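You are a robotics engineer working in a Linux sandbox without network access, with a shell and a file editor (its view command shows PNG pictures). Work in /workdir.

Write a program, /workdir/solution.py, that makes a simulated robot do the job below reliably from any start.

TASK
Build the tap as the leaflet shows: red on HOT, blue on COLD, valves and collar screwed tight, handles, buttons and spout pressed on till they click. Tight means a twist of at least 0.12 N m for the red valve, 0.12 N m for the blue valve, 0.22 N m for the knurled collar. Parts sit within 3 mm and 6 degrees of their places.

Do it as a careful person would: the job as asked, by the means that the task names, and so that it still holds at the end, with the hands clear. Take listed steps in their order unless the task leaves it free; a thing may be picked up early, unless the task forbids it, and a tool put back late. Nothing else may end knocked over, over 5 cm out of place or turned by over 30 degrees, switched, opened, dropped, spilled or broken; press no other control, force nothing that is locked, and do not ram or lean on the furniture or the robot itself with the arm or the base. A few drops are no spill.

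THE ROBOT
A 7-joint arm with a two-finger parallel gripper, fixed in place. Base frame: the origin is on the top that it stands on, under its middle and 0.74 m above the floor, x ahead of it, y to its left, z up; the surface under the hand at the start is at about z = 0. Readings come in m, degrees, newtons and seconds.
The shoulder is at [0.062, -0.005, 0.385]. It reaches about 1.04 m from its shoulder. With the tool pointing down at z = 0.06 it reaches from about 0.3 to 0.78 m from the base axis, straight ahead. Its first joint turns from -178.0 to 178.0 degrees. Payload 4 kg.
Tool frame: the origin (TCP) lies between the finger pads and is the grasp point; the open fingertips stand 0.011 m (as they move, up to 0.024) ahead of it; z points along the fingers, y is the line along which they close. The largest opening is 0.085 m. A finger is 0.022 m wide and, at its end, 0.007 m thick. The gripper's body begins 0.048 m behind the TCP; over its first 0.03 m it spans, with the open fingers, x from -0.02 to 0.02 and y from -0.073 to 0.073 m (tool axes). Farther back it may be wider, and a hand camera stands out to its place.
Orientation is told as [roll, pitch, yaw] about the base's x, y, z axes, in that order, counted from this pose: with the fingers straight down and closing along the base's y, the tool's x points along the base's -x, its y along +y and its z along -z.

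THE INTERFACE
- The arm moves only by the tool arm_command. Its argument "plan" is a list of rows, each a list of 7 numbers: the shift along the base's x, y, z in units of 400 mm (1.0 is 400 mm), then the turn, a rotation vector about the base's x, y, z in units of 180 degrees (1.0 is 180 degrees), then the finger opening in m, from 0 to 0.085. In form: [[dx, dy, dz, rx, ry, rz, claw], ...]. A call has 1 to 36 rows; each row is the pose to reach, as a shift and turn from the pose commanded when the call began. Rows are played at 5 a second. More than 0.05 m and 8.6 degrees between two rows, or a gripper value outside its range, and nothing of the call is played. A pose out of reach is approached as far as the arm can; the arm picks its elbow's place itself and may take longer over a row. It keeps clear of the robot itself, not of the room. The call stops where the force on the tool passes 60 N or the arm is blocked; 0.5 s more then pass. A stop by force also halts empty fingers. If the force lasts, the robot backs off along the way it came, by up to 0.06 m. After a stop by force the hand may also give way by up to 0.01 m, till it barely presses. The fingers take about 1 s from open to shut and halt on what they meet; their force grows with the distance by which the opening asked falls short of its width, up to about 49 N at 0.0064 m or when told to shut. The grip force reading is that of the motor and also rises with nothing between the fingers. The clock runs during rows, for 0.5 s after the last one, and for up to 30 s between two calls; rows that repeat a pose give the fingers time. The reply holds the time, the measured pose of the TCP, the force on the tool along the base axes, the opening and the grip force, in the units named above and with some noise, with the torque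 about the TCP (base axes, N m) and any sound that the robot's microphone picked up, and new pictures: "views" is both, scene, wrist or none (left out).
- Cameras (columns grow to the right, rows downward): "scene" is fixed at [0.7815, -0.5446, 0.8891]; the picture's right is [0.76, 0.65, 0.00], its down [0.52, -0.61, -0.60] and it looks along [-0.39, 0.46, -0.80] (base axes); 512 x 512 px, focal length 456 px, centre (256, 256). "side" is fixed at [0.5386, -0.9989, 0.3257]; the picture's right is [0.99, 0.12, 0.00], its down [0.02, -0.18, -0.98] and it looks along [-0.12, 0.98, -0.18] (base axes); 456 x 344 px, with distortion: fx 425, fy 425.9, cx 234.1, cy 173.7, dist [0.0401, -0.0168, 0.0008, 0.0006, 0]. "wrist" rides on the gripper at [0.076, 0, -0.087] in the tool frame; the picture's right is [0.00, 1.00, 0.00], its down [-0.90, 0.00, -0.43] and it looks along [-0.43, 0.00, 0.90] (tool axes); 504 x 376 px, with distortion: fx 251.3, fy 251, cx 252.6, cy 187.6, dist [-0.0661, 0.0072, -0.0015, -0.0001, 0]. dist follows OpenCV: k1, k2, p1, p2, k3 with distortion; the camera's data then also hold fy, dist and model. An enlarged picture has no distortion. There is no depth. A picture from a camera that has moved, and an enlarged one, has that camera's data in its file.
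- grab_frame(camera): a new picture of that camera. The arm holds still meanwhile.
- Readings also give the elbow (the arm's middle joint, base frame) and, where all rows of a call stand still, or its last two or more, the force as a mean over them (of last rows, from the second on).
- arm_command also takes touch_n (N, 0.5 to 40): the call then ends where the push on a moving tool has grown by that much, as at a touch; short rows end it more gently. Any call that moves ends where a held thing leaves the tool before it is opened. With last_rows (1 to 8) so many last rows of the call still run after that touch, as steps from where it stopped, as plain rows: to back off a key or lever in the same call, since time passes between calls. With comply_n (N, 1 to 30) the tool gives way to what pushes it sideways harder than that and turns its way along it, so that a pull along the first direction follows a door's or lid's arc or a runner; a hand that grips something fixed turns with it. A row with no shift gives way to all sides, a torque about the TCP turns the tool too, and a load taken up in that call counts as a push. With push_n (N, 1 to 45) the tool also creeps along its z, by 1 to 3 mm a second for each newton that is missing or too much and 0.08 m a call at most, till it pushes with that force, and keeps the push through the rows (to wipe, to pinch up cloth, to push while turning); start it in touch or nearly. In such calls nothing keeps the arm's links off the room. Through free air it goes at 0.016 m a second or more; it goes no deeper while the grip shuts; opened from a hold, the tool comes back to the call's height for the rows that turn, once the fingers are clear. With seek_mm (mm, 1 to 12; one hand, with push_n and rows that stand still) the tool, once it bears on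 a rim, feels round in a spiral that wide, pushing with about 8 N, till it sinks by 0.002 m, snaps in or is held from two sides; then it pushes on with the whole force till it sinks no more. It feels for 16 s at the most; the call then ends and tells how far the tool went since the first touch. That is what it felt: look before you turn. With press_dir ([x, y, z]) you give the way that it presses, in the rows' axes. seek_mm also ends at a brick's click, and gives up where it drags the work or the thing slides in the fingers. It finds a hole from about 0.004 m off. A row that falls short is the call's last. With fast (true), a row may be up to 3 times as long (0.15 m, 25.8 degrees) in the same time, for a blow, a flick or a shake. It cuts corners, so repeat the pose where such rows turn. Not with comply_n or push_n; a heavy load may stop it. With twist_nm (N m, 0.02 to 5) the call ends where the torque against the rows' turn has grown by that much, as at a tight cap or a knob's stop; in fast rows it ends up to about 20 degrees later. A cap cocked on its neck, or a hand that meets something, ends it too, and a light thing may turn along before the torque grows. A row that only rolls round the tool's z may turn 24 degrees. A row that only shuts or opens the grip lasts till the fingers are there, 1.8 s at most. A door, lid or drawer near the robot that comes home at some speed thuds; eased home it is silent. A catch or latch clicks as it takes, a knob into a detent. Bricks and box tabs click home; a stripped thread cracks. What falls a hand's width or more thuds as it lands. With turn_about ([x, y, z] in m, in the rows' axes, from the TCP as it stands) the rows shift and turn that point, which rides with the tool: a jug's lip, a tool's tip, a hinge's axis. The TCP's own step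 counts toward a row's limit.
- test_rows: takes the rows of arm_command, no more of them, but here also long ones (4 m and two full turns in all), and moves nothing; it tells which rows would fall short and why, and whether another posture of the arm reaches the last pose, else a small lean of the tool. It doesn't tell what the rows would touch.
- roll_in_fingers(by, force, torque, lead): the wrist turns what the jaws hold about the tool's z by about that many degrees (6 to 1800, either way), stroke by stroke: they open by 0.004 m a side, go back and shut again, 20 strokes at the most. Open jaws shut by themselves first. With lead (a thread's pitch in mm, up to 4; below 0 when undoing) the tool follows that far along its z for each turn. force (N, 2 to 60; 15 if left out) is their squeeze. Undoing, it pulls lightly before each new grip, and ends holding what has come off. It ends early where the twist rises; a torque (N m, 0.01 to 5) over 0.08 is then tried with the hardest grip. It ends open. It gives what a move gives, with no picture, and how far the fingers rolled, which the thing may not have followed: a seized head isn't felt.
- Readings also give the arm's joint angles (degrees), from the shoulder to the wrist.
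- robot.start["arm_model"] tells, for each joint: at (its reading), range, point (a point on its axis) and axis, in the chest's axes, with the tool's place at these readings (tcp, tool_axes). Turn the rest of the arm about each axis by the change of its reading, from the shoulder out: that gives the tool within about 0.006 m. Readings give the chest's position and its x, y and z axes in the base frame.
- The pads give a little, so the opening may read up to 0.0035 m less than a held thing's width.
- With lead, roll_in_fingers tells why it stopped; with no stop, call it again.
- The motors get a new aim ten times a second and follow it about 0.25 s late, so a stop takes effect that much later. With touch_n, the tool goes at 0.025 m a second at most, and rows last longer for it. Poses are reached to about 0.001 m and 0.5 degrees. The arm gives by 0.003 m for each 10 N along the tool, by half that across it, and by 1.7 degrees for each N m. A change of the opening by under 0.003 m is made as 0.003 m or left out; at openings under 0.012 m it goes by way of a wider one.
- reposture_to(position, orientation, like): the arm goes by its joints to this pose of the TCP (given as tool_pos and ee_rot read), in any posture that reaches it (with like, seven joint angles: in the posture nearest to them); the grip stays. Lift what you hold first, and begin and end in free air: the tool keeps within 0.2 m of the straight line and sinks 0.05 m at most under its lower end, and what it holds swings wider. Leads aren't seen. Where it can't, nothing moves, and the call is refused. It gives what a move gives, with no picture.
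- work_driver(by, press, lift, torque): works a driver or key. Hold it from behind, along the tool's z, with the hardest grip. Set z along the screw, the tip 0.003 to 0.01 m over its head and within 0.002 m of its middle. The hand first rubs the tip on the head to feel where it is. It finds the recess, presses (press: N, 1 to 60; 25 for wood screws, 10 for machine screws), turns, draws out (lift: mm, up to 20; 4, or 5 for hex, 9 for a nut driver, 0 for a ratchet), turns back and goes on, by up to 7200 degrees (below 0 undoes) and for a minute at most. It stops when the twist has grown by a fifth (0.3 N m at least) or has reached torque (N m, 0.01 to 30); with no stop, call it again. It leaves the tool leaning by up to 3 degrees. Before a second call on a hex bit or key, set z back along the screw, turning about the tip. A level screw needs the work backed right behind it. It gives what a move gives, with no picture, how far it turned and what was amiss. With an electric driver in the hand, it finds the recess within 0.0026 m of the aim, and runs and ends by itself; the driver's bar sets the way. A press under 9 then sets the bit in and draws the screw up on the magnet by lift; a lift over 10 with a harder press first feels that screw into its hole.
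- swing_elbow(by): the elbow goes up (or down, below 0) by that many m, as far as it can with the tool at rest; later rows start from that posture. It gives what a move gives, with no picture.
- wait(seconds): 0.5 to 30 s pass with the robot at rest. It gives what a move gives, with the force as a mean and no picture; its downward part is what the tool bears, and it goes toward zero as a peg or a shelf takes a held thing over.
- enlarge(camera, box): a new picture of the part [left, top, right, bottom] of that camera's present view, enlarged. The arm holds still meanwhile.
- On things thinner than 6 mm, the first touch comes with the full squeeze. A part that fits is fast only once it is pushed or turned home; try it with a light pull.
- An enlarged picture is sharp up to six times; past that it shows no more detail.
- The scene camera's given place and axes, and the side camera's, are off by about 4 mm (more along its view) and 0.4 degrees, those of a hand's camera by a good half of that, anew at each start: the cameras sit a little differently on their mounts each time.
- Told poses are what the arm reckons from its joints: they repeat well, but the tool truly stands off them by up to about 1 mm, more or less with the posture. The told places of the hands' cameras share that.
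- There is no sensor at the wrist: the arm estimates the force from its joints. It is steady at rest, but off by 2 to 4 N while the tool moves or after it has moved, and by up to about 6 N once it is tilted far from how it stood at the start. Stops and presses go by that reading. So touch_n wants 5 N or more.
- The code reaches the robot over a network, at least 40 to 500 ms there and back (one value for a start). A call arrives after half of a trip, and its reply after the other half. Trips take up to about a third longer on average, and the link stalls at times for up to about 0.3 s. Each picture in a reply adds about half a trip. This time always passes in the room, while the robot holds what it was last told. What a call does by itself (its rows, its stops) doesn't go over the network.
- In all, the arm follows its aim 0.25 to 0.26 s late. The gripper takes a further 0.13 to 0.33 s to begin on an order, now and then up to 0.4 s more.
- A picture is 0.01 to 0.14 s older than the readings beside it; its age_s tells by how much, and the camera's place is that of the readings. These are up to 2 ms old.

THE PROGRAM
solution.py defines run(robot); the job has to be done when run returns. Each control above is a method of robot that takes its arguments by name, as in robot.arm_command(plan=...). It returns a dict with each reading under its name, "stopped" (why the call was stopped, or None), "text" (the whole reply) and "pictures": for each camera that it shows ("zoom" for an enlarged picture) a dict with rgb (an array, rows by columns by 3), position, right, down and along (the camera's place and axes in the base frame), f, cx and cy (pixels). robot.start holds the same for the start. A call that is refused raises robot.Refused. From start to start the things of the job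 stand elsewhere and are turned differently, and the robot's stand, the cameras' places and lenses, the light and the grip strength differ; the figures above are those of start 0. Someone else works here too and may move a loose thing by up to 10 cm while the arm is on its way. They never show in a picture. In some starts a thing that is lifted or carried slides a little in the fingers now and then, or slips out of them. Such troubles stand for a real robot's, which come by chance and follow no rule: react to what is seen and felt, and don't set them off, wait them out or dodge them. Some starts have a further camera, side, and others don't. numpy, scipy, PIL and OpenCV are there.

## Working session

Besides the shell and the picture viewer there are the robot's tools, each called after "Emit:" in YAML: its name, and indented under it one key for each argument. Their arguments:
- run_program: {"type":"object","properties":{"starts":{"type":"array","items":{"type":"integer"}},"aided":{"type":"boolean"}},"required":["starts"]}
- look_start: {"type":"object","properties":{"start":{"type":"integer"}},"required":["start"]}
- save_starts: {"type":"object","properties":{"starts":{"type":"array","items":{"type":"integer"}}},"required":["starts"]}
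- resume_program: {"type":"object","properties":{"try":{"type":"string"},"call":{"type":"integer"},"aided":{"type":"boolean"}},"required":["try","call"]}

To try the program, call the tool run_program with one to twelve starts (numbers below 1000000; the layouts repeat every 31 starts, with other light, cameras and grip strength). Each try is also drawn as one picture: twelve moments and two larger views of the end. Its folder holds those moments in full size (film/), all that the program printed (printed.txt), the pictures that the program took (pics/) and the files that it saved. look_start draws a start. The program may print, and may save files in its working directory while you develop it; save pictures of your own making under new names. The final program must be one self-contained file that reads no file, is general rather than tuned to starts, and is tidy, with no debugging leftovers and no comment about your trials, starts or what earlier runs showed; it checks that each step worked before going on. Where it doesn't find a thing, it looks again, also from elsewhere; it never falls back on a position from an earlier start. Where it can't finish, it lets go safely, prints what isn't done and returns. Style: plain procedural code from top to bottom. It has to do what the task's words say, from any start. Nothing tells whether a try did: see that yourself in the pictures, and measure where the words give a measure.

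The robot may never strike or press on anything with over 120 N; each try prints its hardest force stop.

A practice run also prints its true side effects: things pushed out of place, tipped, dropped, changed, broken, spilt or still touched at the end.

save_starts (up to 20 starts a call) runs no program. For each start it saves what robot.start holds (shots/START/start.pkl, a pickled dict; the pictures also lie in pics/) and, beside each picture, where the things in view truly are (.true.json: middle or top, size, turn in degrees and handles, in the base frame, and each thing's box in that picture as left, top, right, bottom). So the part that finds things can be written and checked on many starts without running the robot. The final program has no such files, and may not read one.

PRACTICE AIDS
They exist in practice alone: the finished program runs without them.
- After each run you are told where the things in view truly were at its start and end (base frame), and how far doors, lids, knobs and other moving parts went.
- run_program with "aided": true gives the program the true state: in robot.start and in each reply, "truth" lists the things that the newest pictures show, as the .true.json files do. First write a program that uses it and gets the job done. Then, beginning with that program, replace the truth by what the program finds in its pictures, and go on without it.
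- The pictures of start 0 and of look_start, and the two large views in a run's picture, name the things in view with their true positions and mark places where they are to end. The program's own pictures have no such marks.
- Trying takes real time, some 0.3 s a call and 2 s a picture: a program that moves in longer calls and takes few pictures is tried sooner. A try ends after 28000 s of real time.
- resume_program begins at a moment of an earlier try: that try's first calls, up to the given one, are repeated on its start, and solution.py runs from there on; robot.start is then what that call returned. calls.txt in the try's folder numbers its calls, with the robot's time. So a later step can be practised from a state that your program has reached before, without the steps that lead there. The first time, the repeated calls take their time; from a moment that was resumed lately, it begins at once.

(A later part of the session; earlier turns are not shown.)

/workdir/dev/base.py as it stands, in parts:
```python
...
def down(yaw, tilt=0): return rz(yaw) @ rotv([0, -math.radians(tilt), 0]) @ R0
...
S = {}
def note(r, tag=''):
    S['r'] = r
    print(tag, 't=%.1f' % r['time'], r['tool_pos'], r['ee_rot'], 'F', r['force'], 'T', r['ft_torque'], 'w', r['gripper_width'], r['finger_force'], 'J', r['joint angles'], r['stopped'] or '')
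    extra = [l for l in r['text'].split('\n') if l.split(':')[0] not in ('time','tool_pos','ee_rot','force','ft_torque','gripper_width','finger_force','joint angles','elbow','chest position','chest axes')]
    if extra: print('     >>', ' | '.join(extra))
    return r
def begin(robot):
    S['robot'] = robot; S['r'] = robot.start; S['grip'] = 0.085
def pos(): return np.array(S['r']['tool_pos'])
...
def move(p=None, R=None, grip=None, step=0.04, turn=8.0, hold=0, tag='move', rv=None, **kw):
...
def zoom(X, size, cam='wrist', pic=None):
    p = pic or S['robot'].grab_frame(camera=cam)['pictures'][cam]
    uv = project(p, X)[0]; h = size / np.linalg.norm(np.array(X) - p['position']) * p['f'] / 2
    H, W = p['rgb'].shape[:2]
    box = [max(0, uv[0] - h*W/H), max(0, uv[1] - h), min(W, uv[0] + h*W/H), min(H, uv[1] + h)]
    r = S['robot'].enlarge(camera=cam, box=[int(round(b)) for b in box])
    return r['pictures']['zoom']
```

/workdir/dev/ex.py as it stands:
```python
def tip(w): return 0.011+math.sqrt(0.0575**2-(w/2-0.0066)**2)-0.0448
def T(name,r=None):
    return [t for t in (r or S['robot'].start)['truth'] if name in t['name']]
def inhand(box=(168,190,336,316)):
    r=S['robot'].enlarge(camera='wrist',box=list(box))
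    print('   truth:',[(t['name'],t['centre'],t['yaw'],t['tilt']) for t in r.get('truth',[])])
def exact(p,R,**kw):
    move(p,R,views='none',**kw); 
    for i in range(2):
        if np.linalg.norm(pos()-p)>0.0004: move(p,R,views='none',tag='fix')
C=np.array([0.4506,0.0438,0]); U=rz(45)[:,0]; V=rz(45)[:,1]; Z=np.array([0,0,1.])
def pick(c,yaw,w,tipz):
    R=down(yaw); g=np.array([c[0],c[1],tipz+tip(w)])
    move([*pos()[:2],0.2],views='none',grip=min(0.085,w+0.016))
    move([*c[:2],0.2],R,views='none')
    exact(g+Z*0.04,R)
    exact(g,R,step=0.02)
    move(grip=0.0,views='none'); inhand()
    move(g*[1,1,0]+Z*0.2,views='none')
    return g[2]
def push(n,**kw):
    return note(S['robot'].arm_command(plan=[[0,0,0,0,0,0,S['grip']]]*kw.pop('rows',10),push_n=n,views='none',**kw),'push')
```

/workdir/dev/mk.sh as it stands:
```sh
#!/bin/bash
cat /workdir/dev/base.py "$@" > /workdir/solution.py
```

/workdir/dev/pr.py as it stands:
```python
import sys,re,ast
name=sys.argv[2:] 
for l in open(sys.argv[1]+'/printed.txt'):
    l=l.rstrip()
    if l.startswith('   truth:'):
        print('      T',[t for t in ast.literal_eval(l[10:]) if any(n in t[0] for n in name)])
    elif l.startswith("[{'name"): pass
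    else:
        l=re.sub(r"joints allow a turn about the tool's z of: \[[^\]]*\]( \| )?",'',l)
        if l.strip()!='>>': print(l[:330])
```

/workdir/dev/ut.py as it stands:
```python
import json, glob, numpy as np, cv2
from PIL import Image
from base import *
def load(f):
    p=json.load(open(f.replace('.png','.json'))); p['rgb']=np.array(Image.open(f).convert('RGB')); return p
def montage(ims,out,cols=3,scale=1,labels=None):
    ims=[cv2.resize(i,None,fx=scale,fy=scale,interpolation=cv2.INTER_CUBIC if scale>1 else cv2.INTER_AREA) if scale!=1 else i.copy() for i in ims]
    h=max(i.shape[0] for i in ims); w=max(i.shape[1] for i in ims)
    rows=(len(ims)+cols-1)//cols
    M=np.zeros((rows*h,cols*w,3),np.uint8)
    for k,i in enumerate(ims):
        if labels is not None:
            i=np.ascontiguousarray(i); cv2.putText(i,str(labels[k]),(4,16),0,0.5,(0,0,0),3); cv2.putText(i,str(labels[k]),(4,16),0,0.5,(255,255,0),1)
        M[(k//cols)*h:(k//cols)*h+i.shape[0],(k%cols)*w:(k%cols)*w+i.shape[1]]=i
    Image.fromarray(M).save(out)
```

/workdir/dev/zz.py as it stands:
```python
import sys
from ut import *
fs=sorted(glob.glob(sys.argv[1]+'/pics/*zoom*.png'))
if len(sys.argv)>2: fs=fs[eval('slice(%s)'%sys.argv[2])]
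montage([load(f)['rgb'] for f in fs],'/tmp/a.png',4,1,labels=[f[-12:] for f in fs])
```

```bash
cd /workdir; python dev/pr.py runs/009_start2 button liner collar | cut -c1-260; tail -5 runs/009_start2/calls.txt; cd dev; python zz.py ../runs/009_start2
```

```text
move t=259.5 [0.3882, -0.0214, 0.1819] [0.1, 0.1, 134.9] F [-0.3, -0.2, -0.1] T [0.1, 0.13, -0.17] w 0.0 29.2 J [8.9, 25.1, 16.6, 126.8, -13.9, 29.7, -26.8]
     >> mean force: [-0.3, -0.26, -0.11] | 
move t=260.4 [0.3888, -0.0215, 0.1599] [0.1, 0.1, 134.9] F [-0.5, -0.5, -0.8] T [0.09, -0.09, 0.09] w 0.0 29.0 J [7.3, 28.5, 14.6, 127.7, -15.8, 25.5, -25.1]
button t=262.4 [0.389, -0.0215, 0.1513] [0.1, 0.1, 134.9] F [-0.7, 0.3, 1.6] T [-0.13, -0.04, 0.06] w 0.0 30.7 J [6.4, 29.8, 13.7, 128.0, -16.6, 23.7, -24.4] stopped in row 6: the force on the tool changed by as much as was asked; the commanded pose now lies o
     >> stopped in row 6: the force on the tool changed by as much as was asked; the commanded pose now lies on the row's line, as far along as the tool got
push t=264.1 [0.3894, -0.0217, 0.1501] [-0.1, 0.2, 134.9] F [-1.2, 0.5, 8.8] T [-0.11, 0.0, 0.05] w 0.0 30.9 J [6.2, 30.0, 13.4, 128.2, -16.8, 23.2, -24.2]
     >> mean force: [-1.27, 0.46, 8.14] | heard: snap
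      T [('white spout liner', [0.386, 0.066, 0.016], -62.0, 0), ('red index button', [0.389, -0.021, 0.118], -55.0, 0), ('blue index button', [0.567, -0.088, 0.008], -7.0, 0), ('knurled collar', [0.707, 0.303, 0.012], 105.0, 0)]
push t=266.2 [0.3895, -0.0216, 0.15] [0.0, 0.2, 134.9] F [-4.1, -1.5, 19.5] T [-0.16, 0.08, 0.05] w 0.0 31.0 J [6.4, 30.0, 13.5, 128.1, -16.7, 23.3, -24.3]
     >> mean force: [-3.95, -1.46, 18.65] | 
      T [('white spout liner', [0.386, 0.066, 0.016], -62.0, 0), ('red index button', [0.389, -0.021, 0.118], -55.0, 0), ('blue index button', [0.567, -0.088, 0.008], -7.0, 0), ('knurled collar', [0.707, 0.303, 0.012], 105.0, 0)]
push t=268.2 [0.3894, -0.0217, 0.1498] [-0.2, 0.3, 134.9] F [-6.9, -1.2, 39.8] T [-0.13, 0.16, 0.06] w 0.0 31.0 J [6.1, 30.0, 13.3, 128.3, -16.9, 23.0, -24.0]
     >> mean force: [-6.87, -1.32, 37.6] | 
      T [('white spout liner', [0.386, 0.066, 0.016], -62.0, 0), ('red index button', [0.389, -0.021, 0.118], -55.0, 0), ('blue index button', [0.567, -0.088, 0.008], -7.0, 0), ('knurled collar', [0.707, 0.303, 0.012], 105.0, 0)]
move t=269.8 [0.3889, -0.0211, 0.1844] [0.0, 0.2, 134.9] F [-0.3, -0.9, -0.3] T [0.26, -0.02, -0.12] w 0.0 29.1 J [9.2, 24.8, 16.9, 126.6, -13.8, 30.2, -27.0]
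      T [('white spout liner', [0.386, 0.066, 0.016], -62.0, 0), ('red index button', [0.389, -0.021, 0.118], -55.0, 0), ('blue index button', [0.567, -0.088, 0.008], -7.0, 0), ('knurled collar', [0.707, 0.303, 0.012], 105.0, 0)]
move t=271.6 [0.388, -0.0212, 0.2] [0.0, 0.1, 134.8] F [-1.3, 0.6, 0.9] T [0.06, -0.19, -0.29] w 0.0481 0.2 J [10.2, 22.5, 18.1, 125.7, -12.4, 33.3, -28.2]
move t=273.1 [0.3865, 0.0659, 0.2004] [0.0, 0.0, 135.3] F [-0.5, -0.4, 0.4] T [0.07, -0.01, -0.1] w 0.0481 0.1 J [24.8, 22.9, 17.6, 124.8, -12.1, 33.8, -43.2]
move t=274.4 [0.3856, 0.0663, 0.0848] [0.3, -0.2, 134.9] F [-1.2, 0.0, 0.3] T [-0.2, -0.03, -0.18] w 0.0481 0.0 J [16.2, 40.8, 6.6, 128.5, -21.2, 12.0, -35.5]
fix t=275.3 [0.3863, 0.0655, 0.0851] [-0.3, 0.1, 134.8] F [-1.4, -0.2, 0.4] T [-0.12, -0.01, -0.18] w 0.0481 0.1 J [15.5, 40.7, 6.0, 129.0, -21.3, 10.9, -35.2]
fix t=276.2 [0.3864, 0.0656, 0.0851] [-0.2, 0.1, 134.9] F [-1.5, -0.3, 0.5] T [-0.1, -0.04, -0.18] w 0.0481 0.0 J [15.5, 40.7, 6.0, 129.0, -21.2, 10.9, -35.2]
move t=277.6 [0.3858, 0.0667, 0.044] [0.3, -0.2, 135.4] F [0.0, -0.3, 0.5] T [-0.02, 0.03, -0.01] w 0.0481 0.0 J [13.1, 47.8, 2.4, 128.1, -22.0, 4.8, -34.2]
fix t=278.6 [0.3861, 0.0657, 0.0462] [-0.1, 0.1, 134.9] F [-0.3, -0.1, 0.1] T [-0.05, 0.07, -0.11] w 0.0481 0.0 J [12.7, 47.4, 2.1, 128.6, -22.2, 4.1, -34.3]
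fix t=279.5 [0.3862, 0.0666, 0.0445] [-0.2, 0.1, 134.9] F [0.1, 0.2, 0.3] T [-0.04, 0.11, 0.01] w 0.0481 0.1 J [12.8, 47.7, 2.0, 128.6, -22.3, 3.9, -34.4]
move t=281.1 [0.3862, 0.0663, 0.0444] [-0.2, 0.1, 134.9] F [0.3, 0.2, 0.3] T [-0.06, 0.1, 0.04] w 0.0307 39.9 J [12.7, 47.7, 1.9, 128.6, -22.2, 3.8, -34.3]
     >> mean force: [0.18, 0.16, 0.3] | 
      T [('white spout liner', [0.387, 0.066, 0.016], -61.0, 0), ('red index button', [0.389, -0.021, 0.118], -55.0, 0), ('blue index button', [0.567, -0.088, 0.008], -7.0, 0), ('knurled collar', [0.707, 0.303, 0.012], 105.0, 0)]
move t=283.7 [0.3852, 0.0663, 0.1991] [-0.1, 0.0, 134.9] F [-0.7, 0.6, 1.3] T [-0.14, -0.11, -0.19] w 0.0307 40.9 J [25.9, 23.0, 18.9, 125.3, -13.4, 33.4, -42.3]
move t=284.8 [0.4529, 0.0414, 0.2005] [0.1, -0.1, 134.9] F [-1.5, -0.2, 0.4] T [-0.21, -0.01, -0.05] w 0.0307 40.6 J [19.4, 28.8, 18.6, 113.5, -13.8, 39.9, -37.3]
move t=285.9 [0.452, 0.0429, 0.1327] [0.1, 0.1, 134.9] F [-0.6, -0.2, -0.3] T [-0.03, -0.02, 0.06] w 0.0307 40.9 J [16.4, 37.0, 14.4, 116.7, -18.2, 28.3, -33.8]
fix t=287.1 [0.4523, 0.0417, 0.1323] [0.1, 0.1, 135.4] F [0.0, -0.1, -0.2] T [-0.06, 0.12, 0.08] w 0.0307 40.5 J [16.1, 37.1, 14.2, 116.6, -18.0, 28.3, -33.3]
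fix t=288.0 [0.4521, 0.0428, 0.1334] [0.1, 0.1, 134.9] F [0.3, 0.3, 0.2] T [0.02, 0.11, -0.05] w 0.0307 40.5 J [16.4, 37.0, 14.4, 116.6, -18.1, 28.5, -33.8]
      T [('white spout liner', [0.453, 0.043, 0.105], -61.0, 0), ('red index button', [0.389, -0.021, 0.118], -55.0, 0), ('blue index button', [0.567, -0.088, 0.008], -7.0, 0), ('knurled collar', [0.707, 0.303, 0.012], 105.0, 0)]
liner t=290.4 [0.4516, 0.0427, 0.1239] [0.1, 0.0, 134.9] F [0.1, -0.3, -3.0] T [-0.05, 0.0, 0.01] w 0.0307 40.9 J [15.9, 38.2, 13.7, 116.9, -18.7, 27.0, -33.3] stopped in row 7: the force on the tool changed by as much as was asked; the commanded pose now lies
     >> stopped in row 7: the force on the tool changed by as much as was asked; the commanded pose now lies on the row's line, as far along as the tool got
bottom 0.0789735511423463
      T [('white spout liner', [0.453, 0.042, 0.095], -61.0, 0), ('red index button', [0.389, -0.021, 0.118], -55.0, 0), ('blue index button', [0.567, -0.088, 0.008], -7.0, 0), ('knurled collar', [0.707, 0.303, 0.012], 105.0, 0)]
push t=292.6 [0.4518, 0.043, 0.1198] [0.1, 0.0, 134.9] F [-4.5, -0.8, 14.1] T [-0.26, 0.05, 0.07] w 0.0307 41.2 J [15.6, 38.8, 13.4, 116.9, -18.9, 26.4, -33.2]
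     >> mean force: [-3.81, -0.4, 10.97] | 
bottom 0.07487355114234631
move t=294.4 [0.4519, 0.043, 0.1198] [0.1, 0.0, 134.9] F [-0.1, 0.1, 1.2] T [-0.24, -0.02, 0.09] w 0.0447 0.0 J [15.7, 38.8, 13.4, 116.9, -18.9, 26.4, -33.2]
     >> mean force: [-0.46, -0.05, 1.23] | 
move t=295.6 [0.4519, 0.042, 0.1733] [-0.4, 0.3, 134.9] F [-0.9, 0.1, -0.2] T [-0.03, 0.03, -0.17] w 0.0447 0.0 J [18.2, 31.6, 17.0, 115.8, -15.9, 34.3, -35.5]
      T [('white spout liner', [0.453, 0.043, 0.091], -61.0, 0), ('red index button', [0.389, -0.021, 0.118], -55.0, 0), ('blue index button', [0.567, -0.088, 0.008], -7.0, 0), ('knurled collar', [0.707, 0.303, 0.012], 105.0, 0)]
move t=297.3 [0.4521, 0.0419, 0.2001] [-0.3, 0.2, 134.9] F [0.1, 0.7, -0.2] T [0.1, 0.05, -0.16] w 0.0589 0.2 J [19.4, 28.5, 18.5, 114.3, -14.0, 39.0, -37.1]
move t=301.2 [0.7065, 0.3033, 0.2004] [-0.1, -0.2, -160.3] F [-0.7, -0.3, 0.4] T [-0.1, -0.17, -0.16] w 0.0589 0.1 J [25.4, 72.3, 3.3, 18.0, -3.3, 89.9, -4.6]
move t=302.9 [0.707, 0.3031, 0.0686] [-0.1, -0.1, -159.8] F [-0.9, 1.2, 0.3] T [-0.24, 0.08, -0.07] w 0.0589 0.1 J [25.5, 78.9, 3.0, 27.2, -3.2, 74.0, -3.9]
fix t=303.8 [0.7073, 0.302, 0.0673] [0.3, 0.0, -159.8] F [-0.8, 0.4, 0.3] T [-0.15, 0.14, -0.09] w 0.0589 0.0 J [25.7, 78.9, 3.2, 27.4, -2.9, 73.8, -4.1]
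fix t=304.8 [0.7071, 0.3036, 0.0674] [-0.2, 0.0, -160.3] F [-1.0, 0.1, 0.3] T [-0.11, -0.03, -0.16] w 0.0589 0.1 J [25.6, 78.9, 3.0, 27.5, -3.3, 73.6, -4.4]
move t=305.9 [0.7066, 0.3031, 0.028] [0.3, 0.1, -159.8] F [-0.7, -0.5, 0.0] T [0.02, -0.13, -0.05] w 0.0589 0.1 J [25.8, 82.2, 3.2, 27.1, -3.0, 70.7, -4.2]
fix t=306.8 [0.7071, 0.3031, 0.028] [-0.2, 0.2, -159.8] F [0.0, -0.4, 0.0] T [0.01, 0.06, -0.11] w 0.0589 0.1 J [25.5, 82.2, 2.9, 27.2, -3.2, 70.4, -3.8]
move t=308.9 [0.7072, 0.3027, 0.0281] [-0.1, 0.2, -159.8] F [-0.3, -0.2, 0.0] T [-0.08, 0.06, -0.11] w 0.0429 39.6 J [25.5, 82.1, 3.0, 27.2, -3.2, 70.5, -3.9]
     >> mean force: [-0.2, -0.31, -0.03] | 
      T [('white spout liner', [0.453, 0.043, 0.091], -61.0, 0), ('red index button', [0.389, -0.021, 0.118], -55.0, 0), ('blue index button', [0.567, -0.088, 0.008], -7.0, 0), ('knurled collar', [0.707, 0.304, 0.012], 105.0, 0)]
move t=312.0 [0.7068, 0.3032, 0.1981] [-0.1, 0.2, -159.8] F [-0.5, 0.4, -0.4] T [0.04, -0.05, -0.14] w 0.0429 39.6 J [25.4, 71.5, 2.8, 20.4, -2.8, 87.9, -4.2]
move t=315.1 [0.4524, 0.0423, 0.2005] [-0.2, -0.3, 134.8] F [-0.3, -0.4, -0.5] T [0.02, -0.08, -0.13] w 0.0429 39.8 J [17.7, 28.5, 16.5, 113.6, -12.9, 39.6, -38.4]
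move t=317.0 [0.4525, 0.0428, 0.1241] [0.2, 0.1, 134.9] F [-0.2, 0.4, -0.5] T [-0.02, -0.02, -0.13] w 0.0429 39.6 J [15.1, 38.1, 12.6, 116.7, -16.8, 26.9, -35.1]
fix t=317.9 [0.4523, 0.0418, 0.1243] [0.1, 0.1, 134.9] F [-0.4, 0.4, -0.7] T [-0.06, 0.0, -0.12] w 0.0429 40.4 J [14.9, 38.1, 12.6, 116.8, -16.8, 26.8, -35.0]
fix t=318.9 [0.4523, 0.0427, 0.1236] [-0.1, -0.3, 135.5] F [0.2, 0.3, -1.1] T [-0.06, 0.14, -0.15] w 0.0429 39.1 J [14.3, 38.2, 11.9, 116.7, -17.0, 26.8, -34.2]
      T [('white spout liner', [0.453, 0.043, 0.091], -61.0, 0), ('red index button', [0.389, -0.021, 0.118], -55.0, 0), ('blue index button', [0.567, -0.088, 0.008], -7.0, 0), ('knurled collar', [0.452, 0.044, 0.108], 40.0, 0)]
collar t=321.4 [0.4516, 0.0425, 0.1143] [-0.1, -0.2, 135.4] F [-0.4, 1.0, 1.3] T [-0.3, 0.18, 0.04] w 0.0429 39.6 J [13.8, 39.4, 11.3, 117.0, -17.5, 25.3, -33.8] stopped in row 7: the force on the tool changed by as much as was asked; the commanded pose now li
     >> stopped in row 7: the force on the tool changed by as much as was asked; the commanded pose now lies on the row's line, as far along as the tool got
bottom 0.08656406568716071
      T [('white spout liner', [0.453, 0.043, 0.091], -61.0, 0), ('red index button', [0.389, -0.021, 0.118], -55.0, 0), ('blue index button', [0.567, -0.088, 0.008], -7.0, 0), ('knurled collar', [0.452, 0.043, 0.098], 40.0, 0)]
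real 45.624252796173096
168 319.1 s enlarge
169 321.4 s arm_command
170 321.6 s enlarge
171 321.9 s grab_frame
172 322.3 s enlarge
```

View /tmp/a.png

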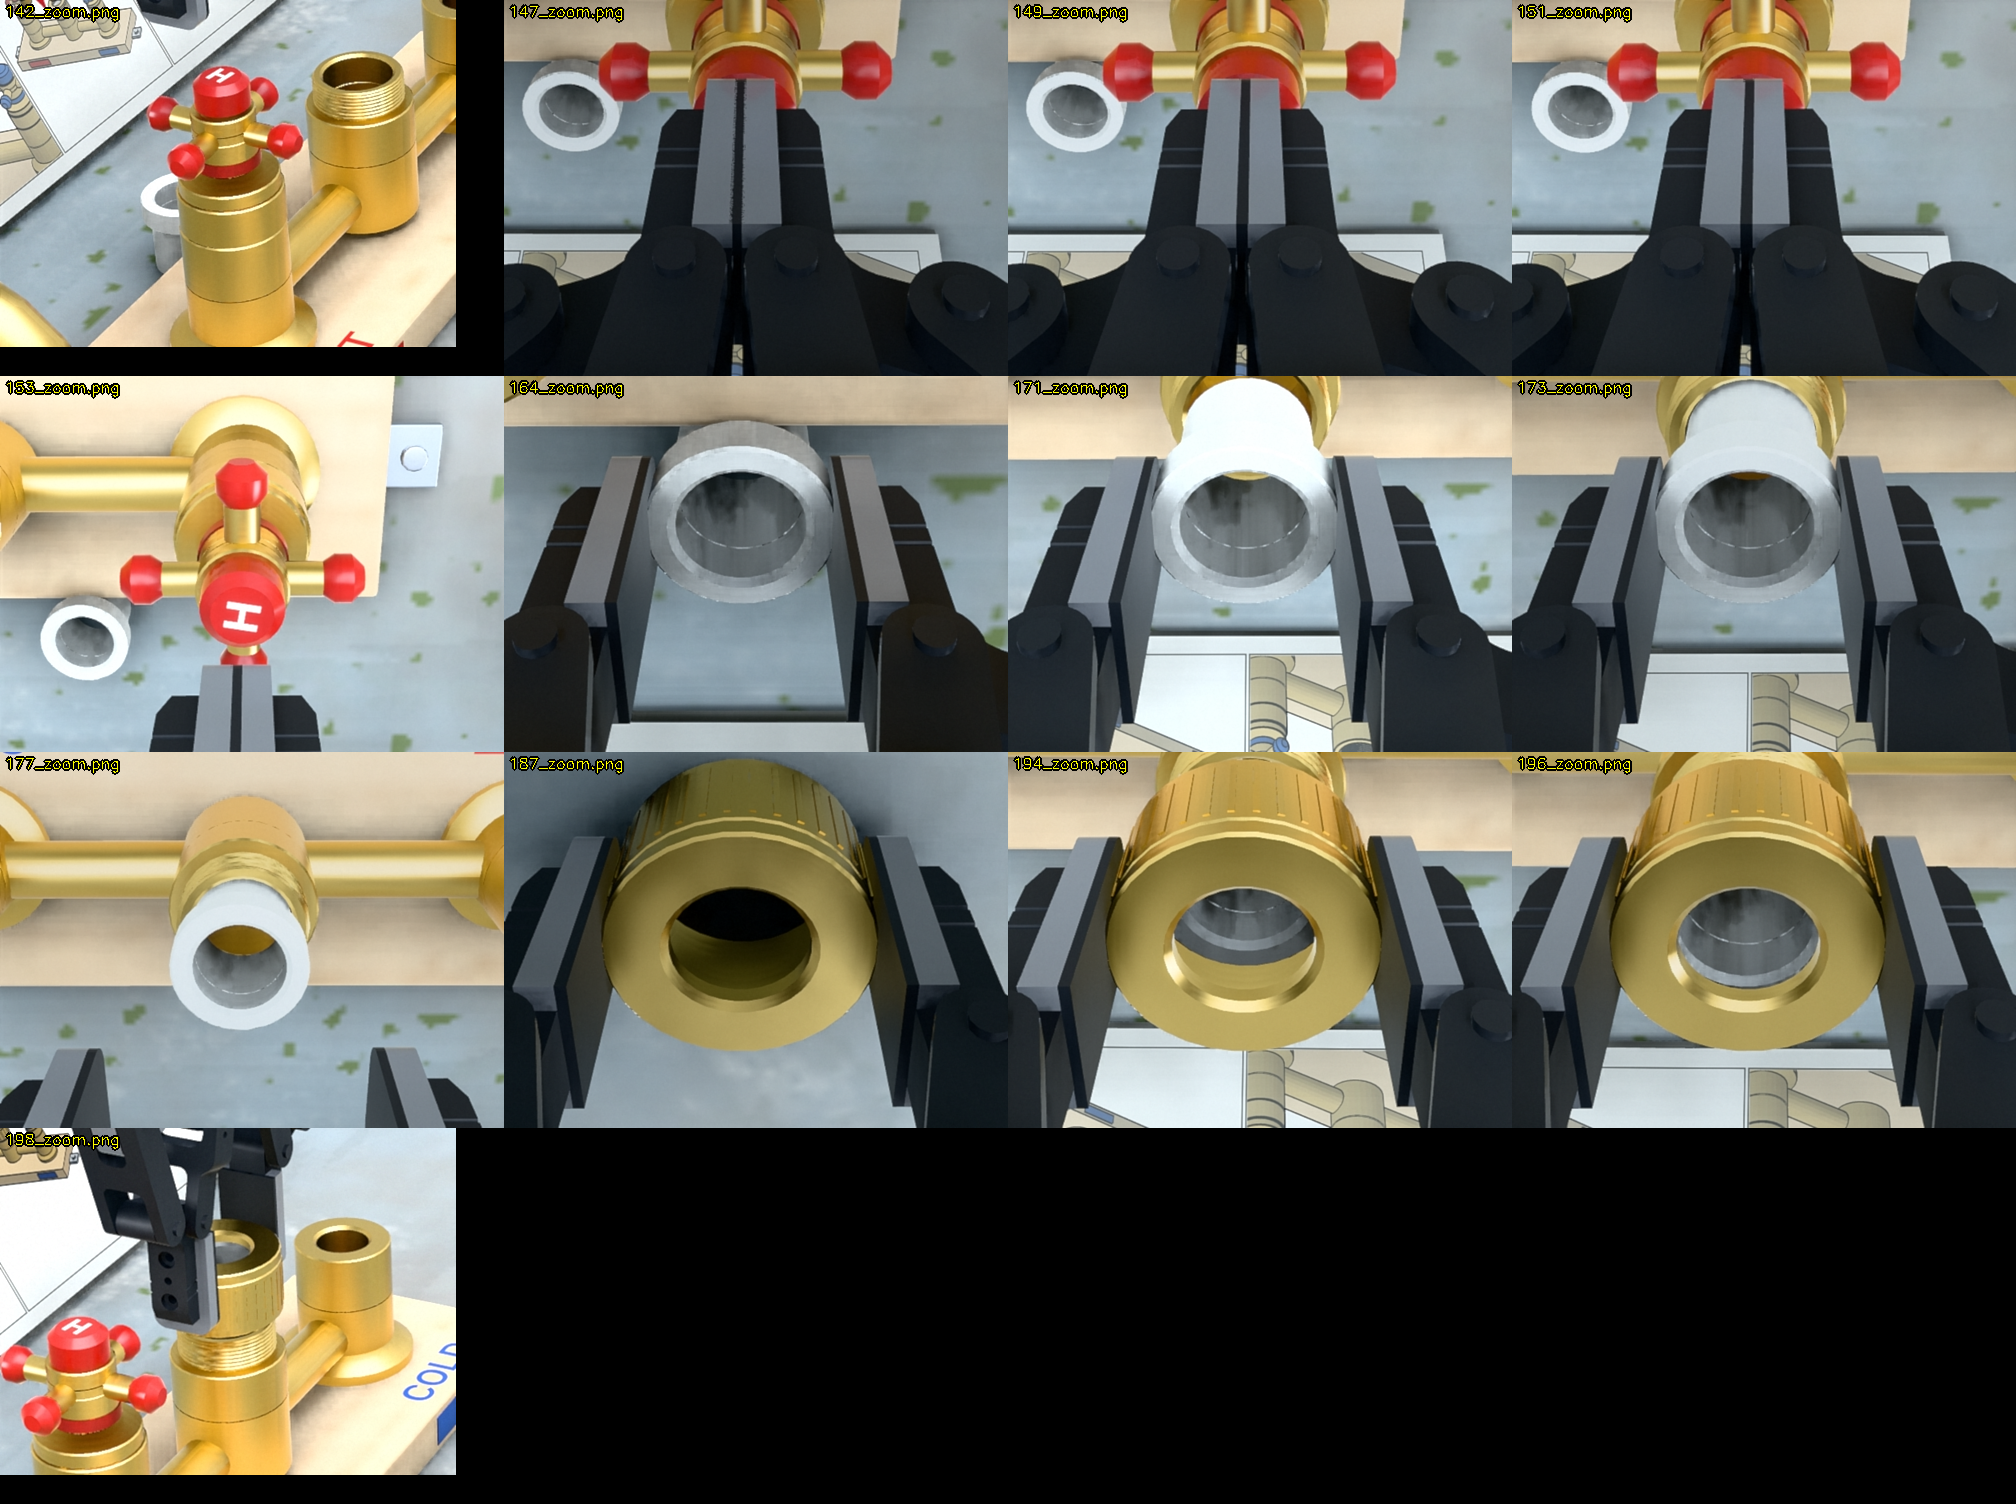

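```bash
cd /workdir; sed -n 140,156p runs/009_start2/calls.txt; cat > dev/e8.py <<'E'
def run(robot):
    begin(robot); S['grip']=0.045
    H=np.array([0.3886,-0.0214,0]); M=H+0.09*U
    move(grip=0.021,views='none')
    exact(M+Z*(0.107+0.0227+0.012),down(135))
    move(M+Z*0.10,step=0.002,touch_n=6,views='none',tag='liner'); print('top',pos()[2]-tip(0.021)); inhand()
    for n in (10,15,20,25,30,40):
        push(n,rows=8); print('top',pos()[2]-tip(0.021)); inhand()
    move(pos()+Z*0.05,views='none'); inhand((168,120,336,246))
    zoom(M+Z*0.09,0.12,'side')
    h=pick([0.707,0.303],200,0.043,0.006)
    move(M+Z*0.2,down(135),views='none')
    exact(M+Z*(h+0.096),down(135)); inhand()
    move(M+Z*(h+0.06),step=0.002,touch_n=6,views='none',tag='collar'); print('bottom',pos()[2]-h); inhand()
    zoom(M+Z*0.09,0.12,'side')
E
dev/mk.sh dev/ex.py dev/e8.py
```

```text
140 281.1 s arm_command
141 281.3 s enlarge
142 283.7 s arm_command
143 284.8 s arm_command
144 285.9 s arm_command
145 287.1 s arm_command
146 288.0 s arm_command
147 288.2 s enlarge
148 290.4 s arm_command
149 290.8 s enlarge
150 292.6 s arm_command
151 294.4 s arm_command
152 295.6 s arm_command
153 295.8 s enlarge
154 297.3 s arm_command
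155 301.2 s arm_command
156 302.9 s arm_command
```

Emit:
resume_program:
  try: "009_start2"
  call: 153
  aided: true

```text
start 2: the program ran to its end; ended at 351 s after 41 calls; force stops 0; side effects: mixer collar is still touched; picture: runs/010_start2/film.png
truly, at the start (base frame, m): valve shroud middle [0.7, 0.107, 0.01], turned 97.0 degrees; valve shroud middle [0.498, -0.183, 0.01], turned -170.0 degrees; white spout liner middle [0.386, 0.066, 0.016], turned -62.0 degrees; red valve middle [0.543, -0.238, 0.012], turned -87.0 degrees; red cross handle middle [0.74, 0.192, 0.011], turned -132.0 degrees; red index button middle [0.609, 0.249, 0.008], turned -55.0 degrees; blue valve middle [0.526, -0.017, 0.012], turned -66.0 degrees; blue cross handle middle [0.797, 0.028, 0.011], turned 121.0 degrees; blue index button middle [0.567, -0.088, 0.008], turned -7.0 degrees; knurled collar middle [0.707, 0.303, 0.012], turned 105.0 degrees; swan neck spout middle [0.278, -0.137, 0.081], turned 45.0 degrees; leaflet middle [0.317, 0.24, 0.133], turned 45.0 degrees
truly, at the end (base frame, m): valve shroud middle [0.7, 0.107, 0.01], turned 97.0 degrees; valve shroud middle [0.389, -0.021, 0.08], turned -171.0 degrees; white spout liner middle [0.453, 0.043, 0.075], turned -61.0 degrees; red cross handle middle [0.389, -0.021, 0.104], turned -135.0 degrees; red index button middle [0.389, -0.021, 0.118], turned -55.0 degrees; blue valve middle [0.526, -0.017, 0.012], turned -66.0 degrees; blue cross handle middle [0.797, 0.028, 0.011], turned 121.0 degrees; blue index button middle [0.567, -0.088, 0.008], turned -7.0 degrees; knurled collar middle [0.453, 0.043, 0.087], turned 40.0 degrees; swan neck spout middle [0.278, -0.137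, 0.081], turned 45.0 degrees; leaflet middle [0.317, 0.24, 0.133], turned 45.0 degrees
] 
     >> joints allow a turn about the tool's z of: [170.0, -180.0]
move t=342.9 [0.4517, 0.0421, 0.2005] [-0.1, -0.2, 134.9] F [-0.6, -0.5, 0.2] T [0.25, 0.02, -0.19] w 0.0429 39.4 J [17.8, 28.5, 16.5, 113.8, -12.7, 39.5, -38.4] 
     >> joints allow a turn about the tool's z of: [190.0, -290.0]
move t=344.8 [0.4528, 0.0433, 0.1243] [0.3, 0.2, 135.1] F [-0.1, -0.4, -0.4] T [-0.16, 0.01, -0.09] w 0.0429 39.9 J [15.4, 38.2, 12.7, 116.6, -16.7, 26.9, -35.3] 
     >> joints allow a turn about the tool's z of: [190.0, -290.0]
fix t=345.7 [0.4522, 0.0419, 0.1239] [0.0, -0.2, 135.1] F [-0.2, 0.2, -0.7] T [-0.26, 0.07, -0.1] w 0.0429 39.7 J [14.3, 38.2, 12.0, 116.7, -17.0, 26.9, -34.5] 
     >> joints allow a turn about the tool's z of: [190.0, -290.0]
   truth: [('valve shroud', [0.7, 0.107, 0.01], 97.0, 0), ('valve shroud', [0.389, -0.021, 0.08], -171.0, 0), ('white spout liner', [0.453, 0.043, 0.075], -61.0, 0), ('red cross handle', [0.389, -0.021, 0.104], -135.0, 0), ('red index button', [0.389, -0.021, 0.118], -55.0, 0), ('blue valve', [0.526, -0.017, 0.012], -66.0, 90), ('blue cross handle', [0.797, 0.028, 0.011], 121.0, 0), ('blue index button', [0.567, -0.088, 0.008], -7.0, 0), ('knurled collar', [0.453, 0.042, 0.109], 40.0, 0), ('swan neck spout', [0.278, -0.137, 0.081], 45.0, 3), ('leaflet', [0.317, 0.24, 0.133], 45.0, 0)]
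collar t=349.5 [0.452, 0.0419, 0.1029] [0.0, -0.2, 135.1] F [0.2, 0.6, 0.9] T [-0.08, -0.17, -0.06] w 0.0429 40.1 J [13.4, 41.0, 10.6, 117.0, -18.0, 23.6, -33.7] stopped in row 14: the force on the tool changed by as much as was asked; the commanded pose now lies on the row's line, as far along as the tool got
     >> joints allow a turn about the tool's z of: [190.0, -290.0] | stopped in row 14: the force on the tool changed by as much as was asked; the commanded pose now lies on the row's line, as far along as the tool got
bottom 0.07516406568716072
   truth: [('valve shroud', [0.7, 0.107, 0.01], 97.0, 0), ('valve shroud', [0.389, -0.021, 0.08], -171.0, 0), ('white spout liner', [0.453, 0.043, 0.075], -61.0, 0), ('red cross handle', [0.389, -0.021, 0.104], -135.0, 0), ('red index button', [0.389, -0.021, 0.118], -55.0, 0), ('blue valve', [0.526, -0.017, 0.012], -66.0, 90), ('blue cross handle', [0.797, 0.028, 0.011], 121.0, 0), ('blue index button', [0.567, -0.088, 0.008], -7.0, 0), ('knurled collar', [0.453, 0.043, 0.087], 40.0, 0), ('swan neck spout', [0.278, -0.137, 0.081], 45.0, 3), ('leaflet', [0.317, 0.24, 0.133], 45.0, 0)]
```

```bash
cd /workdir; python dev/pr.py runs/010_start2 liner | cut -c1-200 | head -60; tail -3 runs/010_start2/calls.txt; cd dev; python zz.py ../runs/010_start2 -12,None
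```

```text
move t=297.4 [0.452, 0.0422, 0.1739] [-0.3, 0.2, 134.9] F [-1.1, 0.5, -0.2] T [-0.02, -0.02, -0.15] w 0.0209 0.0 J [18.2, 31.6, 17.0, 115.6, -15.8, 34.6, -35.7]
     >> mean force: [-1.08, 0.52, -0.16] | 
move t=298.5 [0.4517, 0.0422, 0.141] [0.1, 0.0, 134.9] F [-0.2, 0.0, 0.1] T [-0.03, -0.01, -0.1] w 0.0209 0.1 J [16.7, 36.0, 15.0, 116.4, -17.7, 29.9, -34.1]
fix t=299.5 [0.4529, 0.0426, 0.1421] [0.1, 0.0, 134.9] F [-0.8, -0.6, -0.3] T [0.01, -0.04, -0.15] w 0.0209 0.1 J [16.8, 35.9, 15.1, 116.2, -17.6, 30.1, -34.2]
fix t=300.4 [0.4517, 0.0424, 0.142] [0.1, 0.0, 134.9] F [-0.5, -0.5, -0.3] T [0.05, -0.02, -0.13] w 0.0209 0.0 J [16.8, 35.8, 15.1, 116.4, -17.7, 29.9, -34.1]
liner t=302.8 [0.4523, 0.0414, 0.1308] [0.1, 0.0, 134.9] F [-0.7, -0.3, 1.1] T [0.0, -0.03, 0.1] w 0.0209 0.0 J [16.0, 37.3, 14.2, 116.6, -18.3, 28.2, -33.5] stopped in row 8: the force on the tool ch
     >> stopped in row 8: the force on the tool changed by as much as was asked; the commanded pose now lies on the row's line, as far along as the tool got
top 0.10723241333296302
      T [('white spout liner', [0.453, 0.043, 0.091], -61.0, 0)]
push t=305.5 [0.4524, 0.0416, 0.1307] [0.1, 0.0, 134.9] F [-2.6, -0.3, 9.8] T [-0.03, 0.07, 0.11] w 0.0212 0.3 J [16.0, 37.4, 14.2, 116.6, -18.3, 28.2, -33.5]
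     >> mean force: [-2.51, -0.28, 9.26] | 
top 0.10713241333296303
      T [('white spout liner', [0.453, 0.043, 0.091], -61.0, 0)]
push t=308.2 [0.4526, 0.0417, 0.1283] [0.1, -0.1, 134.8] F [-3.7, -0.6, 13.6] T [-0.03, 0.2, 0.11] w 0.0212 1.4 J [15.9, 37.7, 14.0, 116.6, -18.5, 27.9, -33.4]
     >> mean force: [-3.47, -0.74, 13.56] | 
top 0.10473241333296301
      T [('white spout liner', [0.453, 0.043, 0.089], -61.0, 0)]
push t=310.9 [0.4526, 0.0417, 0.1209] [0.1, -0.1, 134.9] F [-3.9, -0.4, 15.7] T [-0.04, 0.25, 0.18] w 0.0212 1.6 J [15.4, 38.7, 13.4, 116.8, -18.9, 26.7, -33.0]
     >> mean force: [-3.92, -0.23, 15.57] | 
top 0.097332413332963
      T [('white spout liner', [0.453, 0.043, 0.081], -61.0, 0)]
push t=313.6 [0.4525, 0.0417, 0.115] [0.1, 0.0, 134.9] F [-6.0, -0.8, 24.7] T [-0.05, 0.09, 0.23] w 0.022 3.1 J [15.2, 39.5, 13.0, 116.9, -19.2, 25.7, -32.7]
     >> mean force: [-5.35, -0.51, 21.82] | 
top 0.09143241333296301
      T [('white spout liner', [0.453, 0.043, 0.075], -61.0, 0)]
push t=316.8 [0.454, 0.0427, 0.115] [-0.2, 0.2, 135.0] F [-5.3, -0.5, 30.7] T [0.02, 0.3, 0.03] w 0.0183 1.7 J [15.2, 39.4, 12.9, 116.9, -19.2, 25.3, -32.7]
     >> mean force: [-6.14, -0.93, 29.6] | 
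top 0.09143241333296301
      T [('white spout liner', [0.453, 0.043, 0.075], -61.0, 0)]
push t=319.4 [0.4543, 0.0429, 0.115] [-0.1, 0.1, 135.0] F [-6.6, -1.0, 39.2] T [-0.12, 0.46, 0.01] w 0.0183 3.0 J [15.2, 39.5, 13.0, 116.7, -19.2, 25.7, -32.7]
     >> mean force: [-6.76, -0.91, 39.32] | 
top 0.09143241333296301
      T [('white spout liner', [0.453, 0.043, 0.075], -61.0, 0)]
move t=321.4 [0.4518, 0.0419, 0.1474] [-0.1, -0.1, 135.1] F [-1.0, 0.2, -0.5] T [-0.01, 0.02, -0.21] w 0.0203 0.0 J [16.6, 35.1, 15.1, 116.3, -17.4, 30.8, -34.0]
      T [('white spout liner', [0.453, 0.043, 0.075], -61.0, 0)]
move t=324.0 [0.4527, 0.0418, 0.2002] [-0.1, -0.1, 135.1] F [-0.6, 0.4, -0.9] T [-0.15, 0.0, -0.27] w 0.0597 0.0 J [19.1, 28.7, 18.3, 113.8, -14.0, 39.6, -37.0]
move t=327.8 [0.7069, 0.3032, 0.2013] [0.0, -0.1, -160.1] F [-1.4, -0.1, -0.7] T [0.07, -0.23, -0.14] w 0.0597 0.1 J [25.4, 72.1, 3.2, 18.3, -3.1, 89.7, -4.5]
move t=329.6 [0.7063, 0.3026, 0.0667] [0.0, -0.2, -160.1] F [-1.3, -0.5, -1.3] T [-0.06, -0.03, -0.13] w 0.0597 0.1 J [25.6, 79.0, 2.9, 27.4, -3.1, 73.9, -4.2]
fix t=330.6 [0.7071, 0.3028, 0.0684] [0.0, 0.2, -159.7] F [-0.8, -0.6, -0.5] T [-0.01, -0.1, -0.1] w 0.0597 0.0 J [25.6, 78.5, 2.9, 28.2, -3.0, 73.1, -3.9]
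fix t=331.5 [0.707, 0.3036, 0.0671] [0.0, 0.2, -159.7] F [-0.8, -0.4, -0.2] T [0.07, -0.11, 0.0] w 0.0597 0.0 J [25.7, 78.7, 2.9, 28.0, -3.0, 73.2, -4.0]
move t=332.8 [0.708, 0.3027, 0.0279] [-0.1, -0.2, -160.1] F [-0.6, 1.2, 0.4] T [-0.35, 0.03, -0.09] w 0.0597 0.1 J [25.4, 83.0, 2.9, 25.3, -3.2, 72.0, -4.2]
fix t=333.8 [0.7067, 0.3027, 0.0282] [-0.1, -0.2, -160.1] F [-0.1, 1.0, 0.5] T [-0.27, 0.14, -0.14] w 0.0597 0.0 J [25.5, 82.6, 2.9, 26.2, -3.1, 71.5, -4.2]
fix t=335.5 [0.7063, 0.3034, 0.0273] [0.0, 0.3, -160.1] F [0.2, -0.2, 0.5] T [-0.07, 0.07, -0.12] w 0.0597 0.0 J [25.7, 81.9, 2.9, 27.8, -3.1, 69.9, -4.3]
move t=337.7 [0.7065, 0.303, 0.0273] [0.0, 0.3, -160.1] F [-0.2, 0.0, 0.8] T [-0.12, 0.05, -0.14] w 0.0429 39.9 J [25.6, 81.9, 3.0, 27.8, -3.1, 69.9, -4.3]
     >> mean force: [-0.06, -0.26, 0.64] | 
      T [('white spout liner', [0.453, 0.043, 0.075], -61.0, 0)]
move t=339.9 [0.707, 0.3032, 0.1993] [0.0, 0.3, -160.1] F [-0.1, 0.5, -0.8] T [-0.08, -0.01, -0.13] w 0.0429 39.6 J [25.5, 71.3, 2.9, 20.6, -2.7, 87.9, -4.6]
move t=342.9 [0.4517, 0.0421, 0.2005] [-0.1, -0.2, 134.9] F [-0.6, -0.5, 0.2] T [0.25, 0.02, -0.19] w 0.0429 39.4 J [17.8, 28.5, 16.5, 113.8, -12.7, 39.5, -38.4]
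move t=344.8 [0.4528, 0.0433, 0.1243] [0.3, 0.2, 135.1] F [-0.1, -0.4, -0.4] T [-0.16, 0.01, -0.09] w 0.0429 39.9 J [15.4, 38.2, 12.7, 116.6, -16.7, 26.9, -35.3]
fix t=345.7 [0.4522, 0.0419, 0.1239] [0.0, -0.2, 135.1] F [-0.2, 0.2, -0.7] T [-0.26, 0.07, -0.1] w 0.0429 39.7 J [14.3, 38.2, 12.0, 116.7, -17.0, 26.9, -34.5]
      T [('white spout liner', [0.453, 0.043, 0.075], -61.0, 0)]
collar t=349.5 [0.452, 0.0419, 0.1029] [0.0, -0.2, 135.1] F [0.2, 0.6, 0.9] T [-0.08, -0.17, -0.06] w 0.0429 40.1 J [13.4, 41.0, 10.6, 117.0, -18.0, 23.6, -33.7] stopped in row 14: the force on the to
     >> stopped in row 14: the force on the tool changed by as much as was asked; the commanded pose now lies on the row's line, as far along as the tool got
bottom 0.07516406568716072
      T [('white spout liner', [0.453, 0.043, 0.075], -61.0, 0)]
192 349.7 s enlarge
193 350.1 s grab_frame
194 350.4 s enlarge
```

View /tmp/a.png

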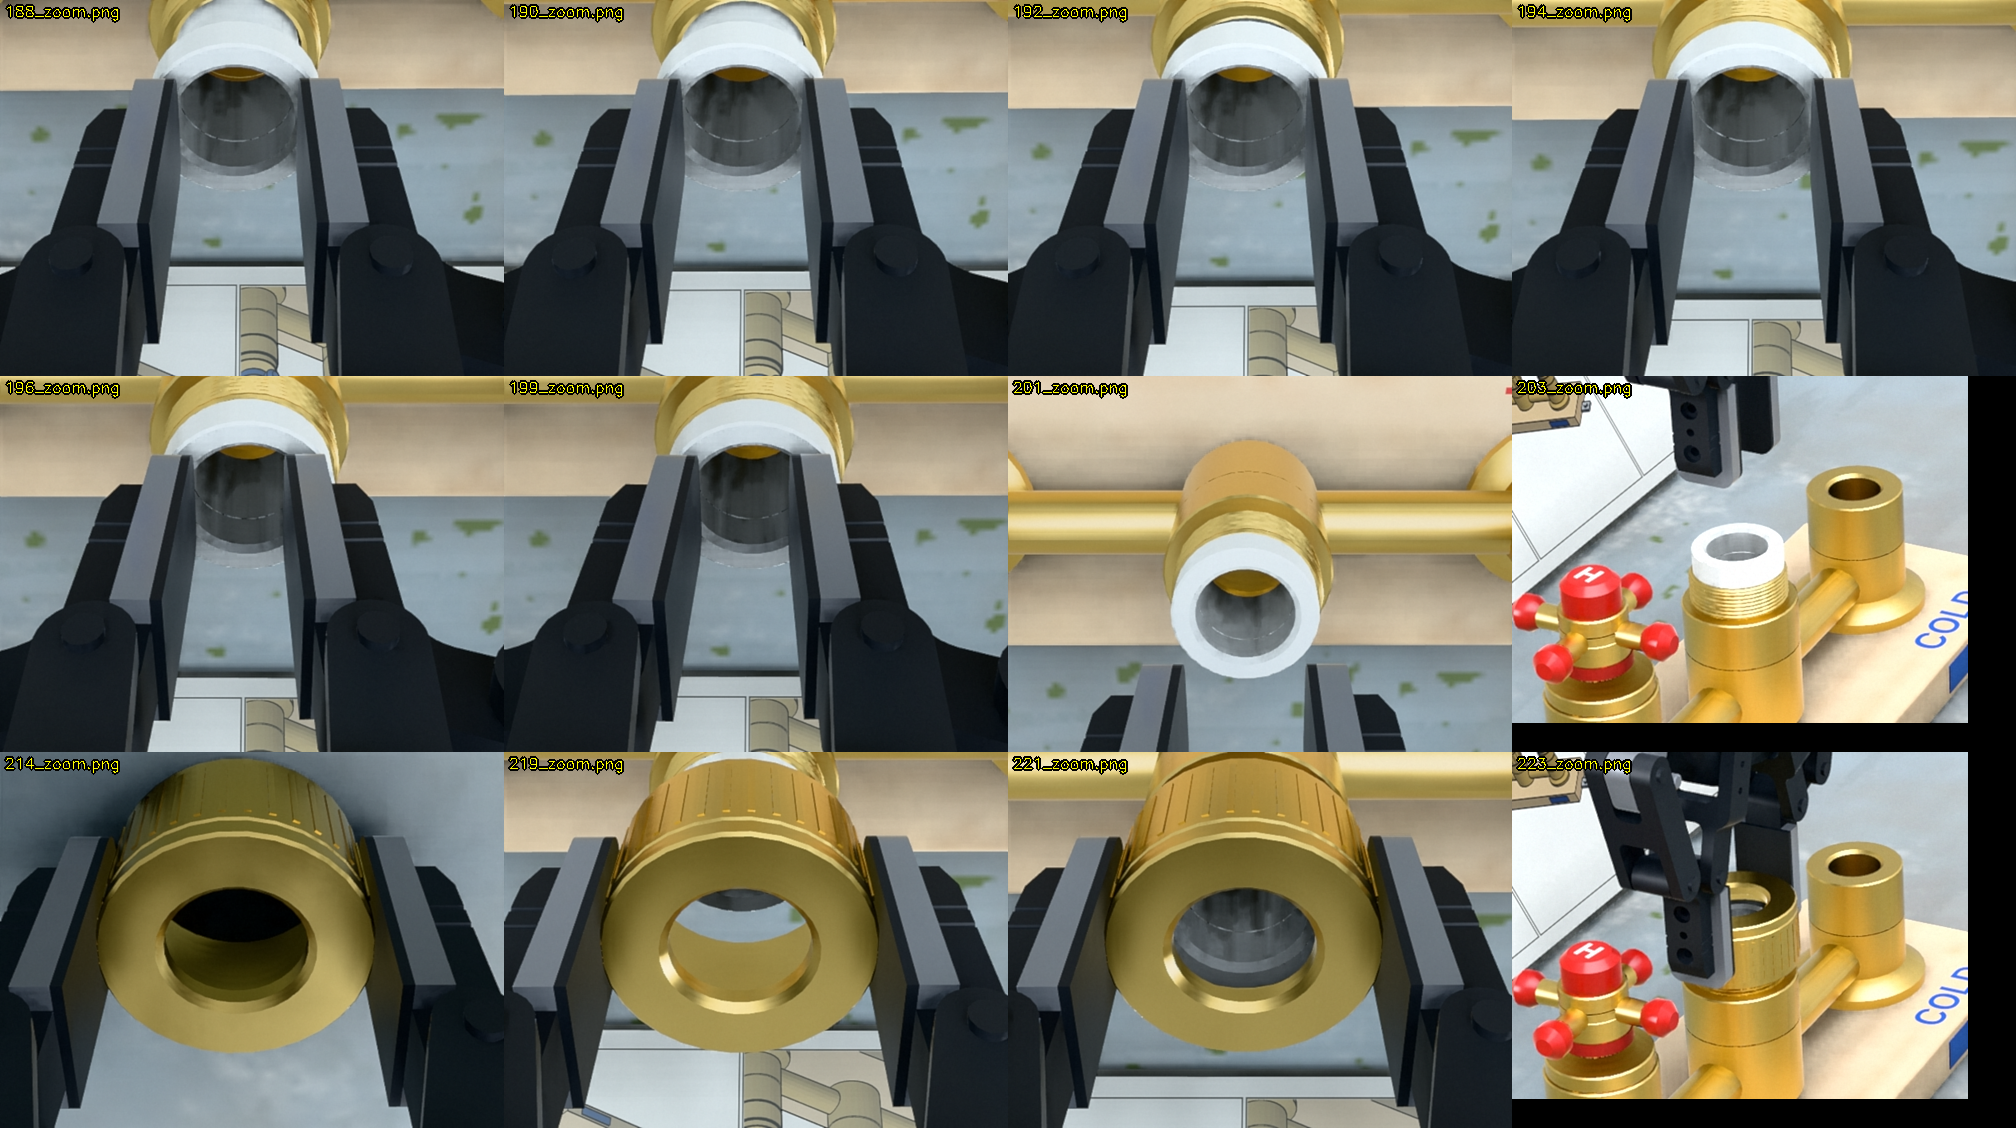

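```bash
cd /workdir; cat > dev/e9.py <<'E'
def run(robot):
    begin(robot); S['grip']=0.0
    H=np.array([0.3886,-0.0214,0]); M=H+0.09*U
    h=0.006+tip(0.043)
    for k in range(5):
        r=note(robot.roll_in_fingers(by=720,force=30,torque=0.35,lead=1.5),'roll'); print('bottom',pos()[2]-h); inhand()
        if r['stopped']: break
    zoom(M+Z*0.09,0.12,'side')
    move(grip=0.0,views='none')
    for tw in (0.3,0.5):
        move(rv=np.radians([0,0,-30]),turn=2,twist_nm=tw,views='none',tag='tw'); inhand()
    move(grip=0.06,views='none')
    move(pos()+Z*0.15,down(135),views='none')
    sp=np.array([0.278,-0.137,0.081])
    for yaw,tilt,d in ((135,0,[0,0,0.2]),(225,0,[0,0,0.2]),(225,-30,[0,0,0.18]+U*0.06),(180,-20,[0,0,0.18]+U*0.06)):
        move(sp+d,down(yaw,tilt),views='wrist'); zoom(sp,0.22)
E
dev/mk.sh dev/ex.py dev/e9.py
```

```text
(no output)
```

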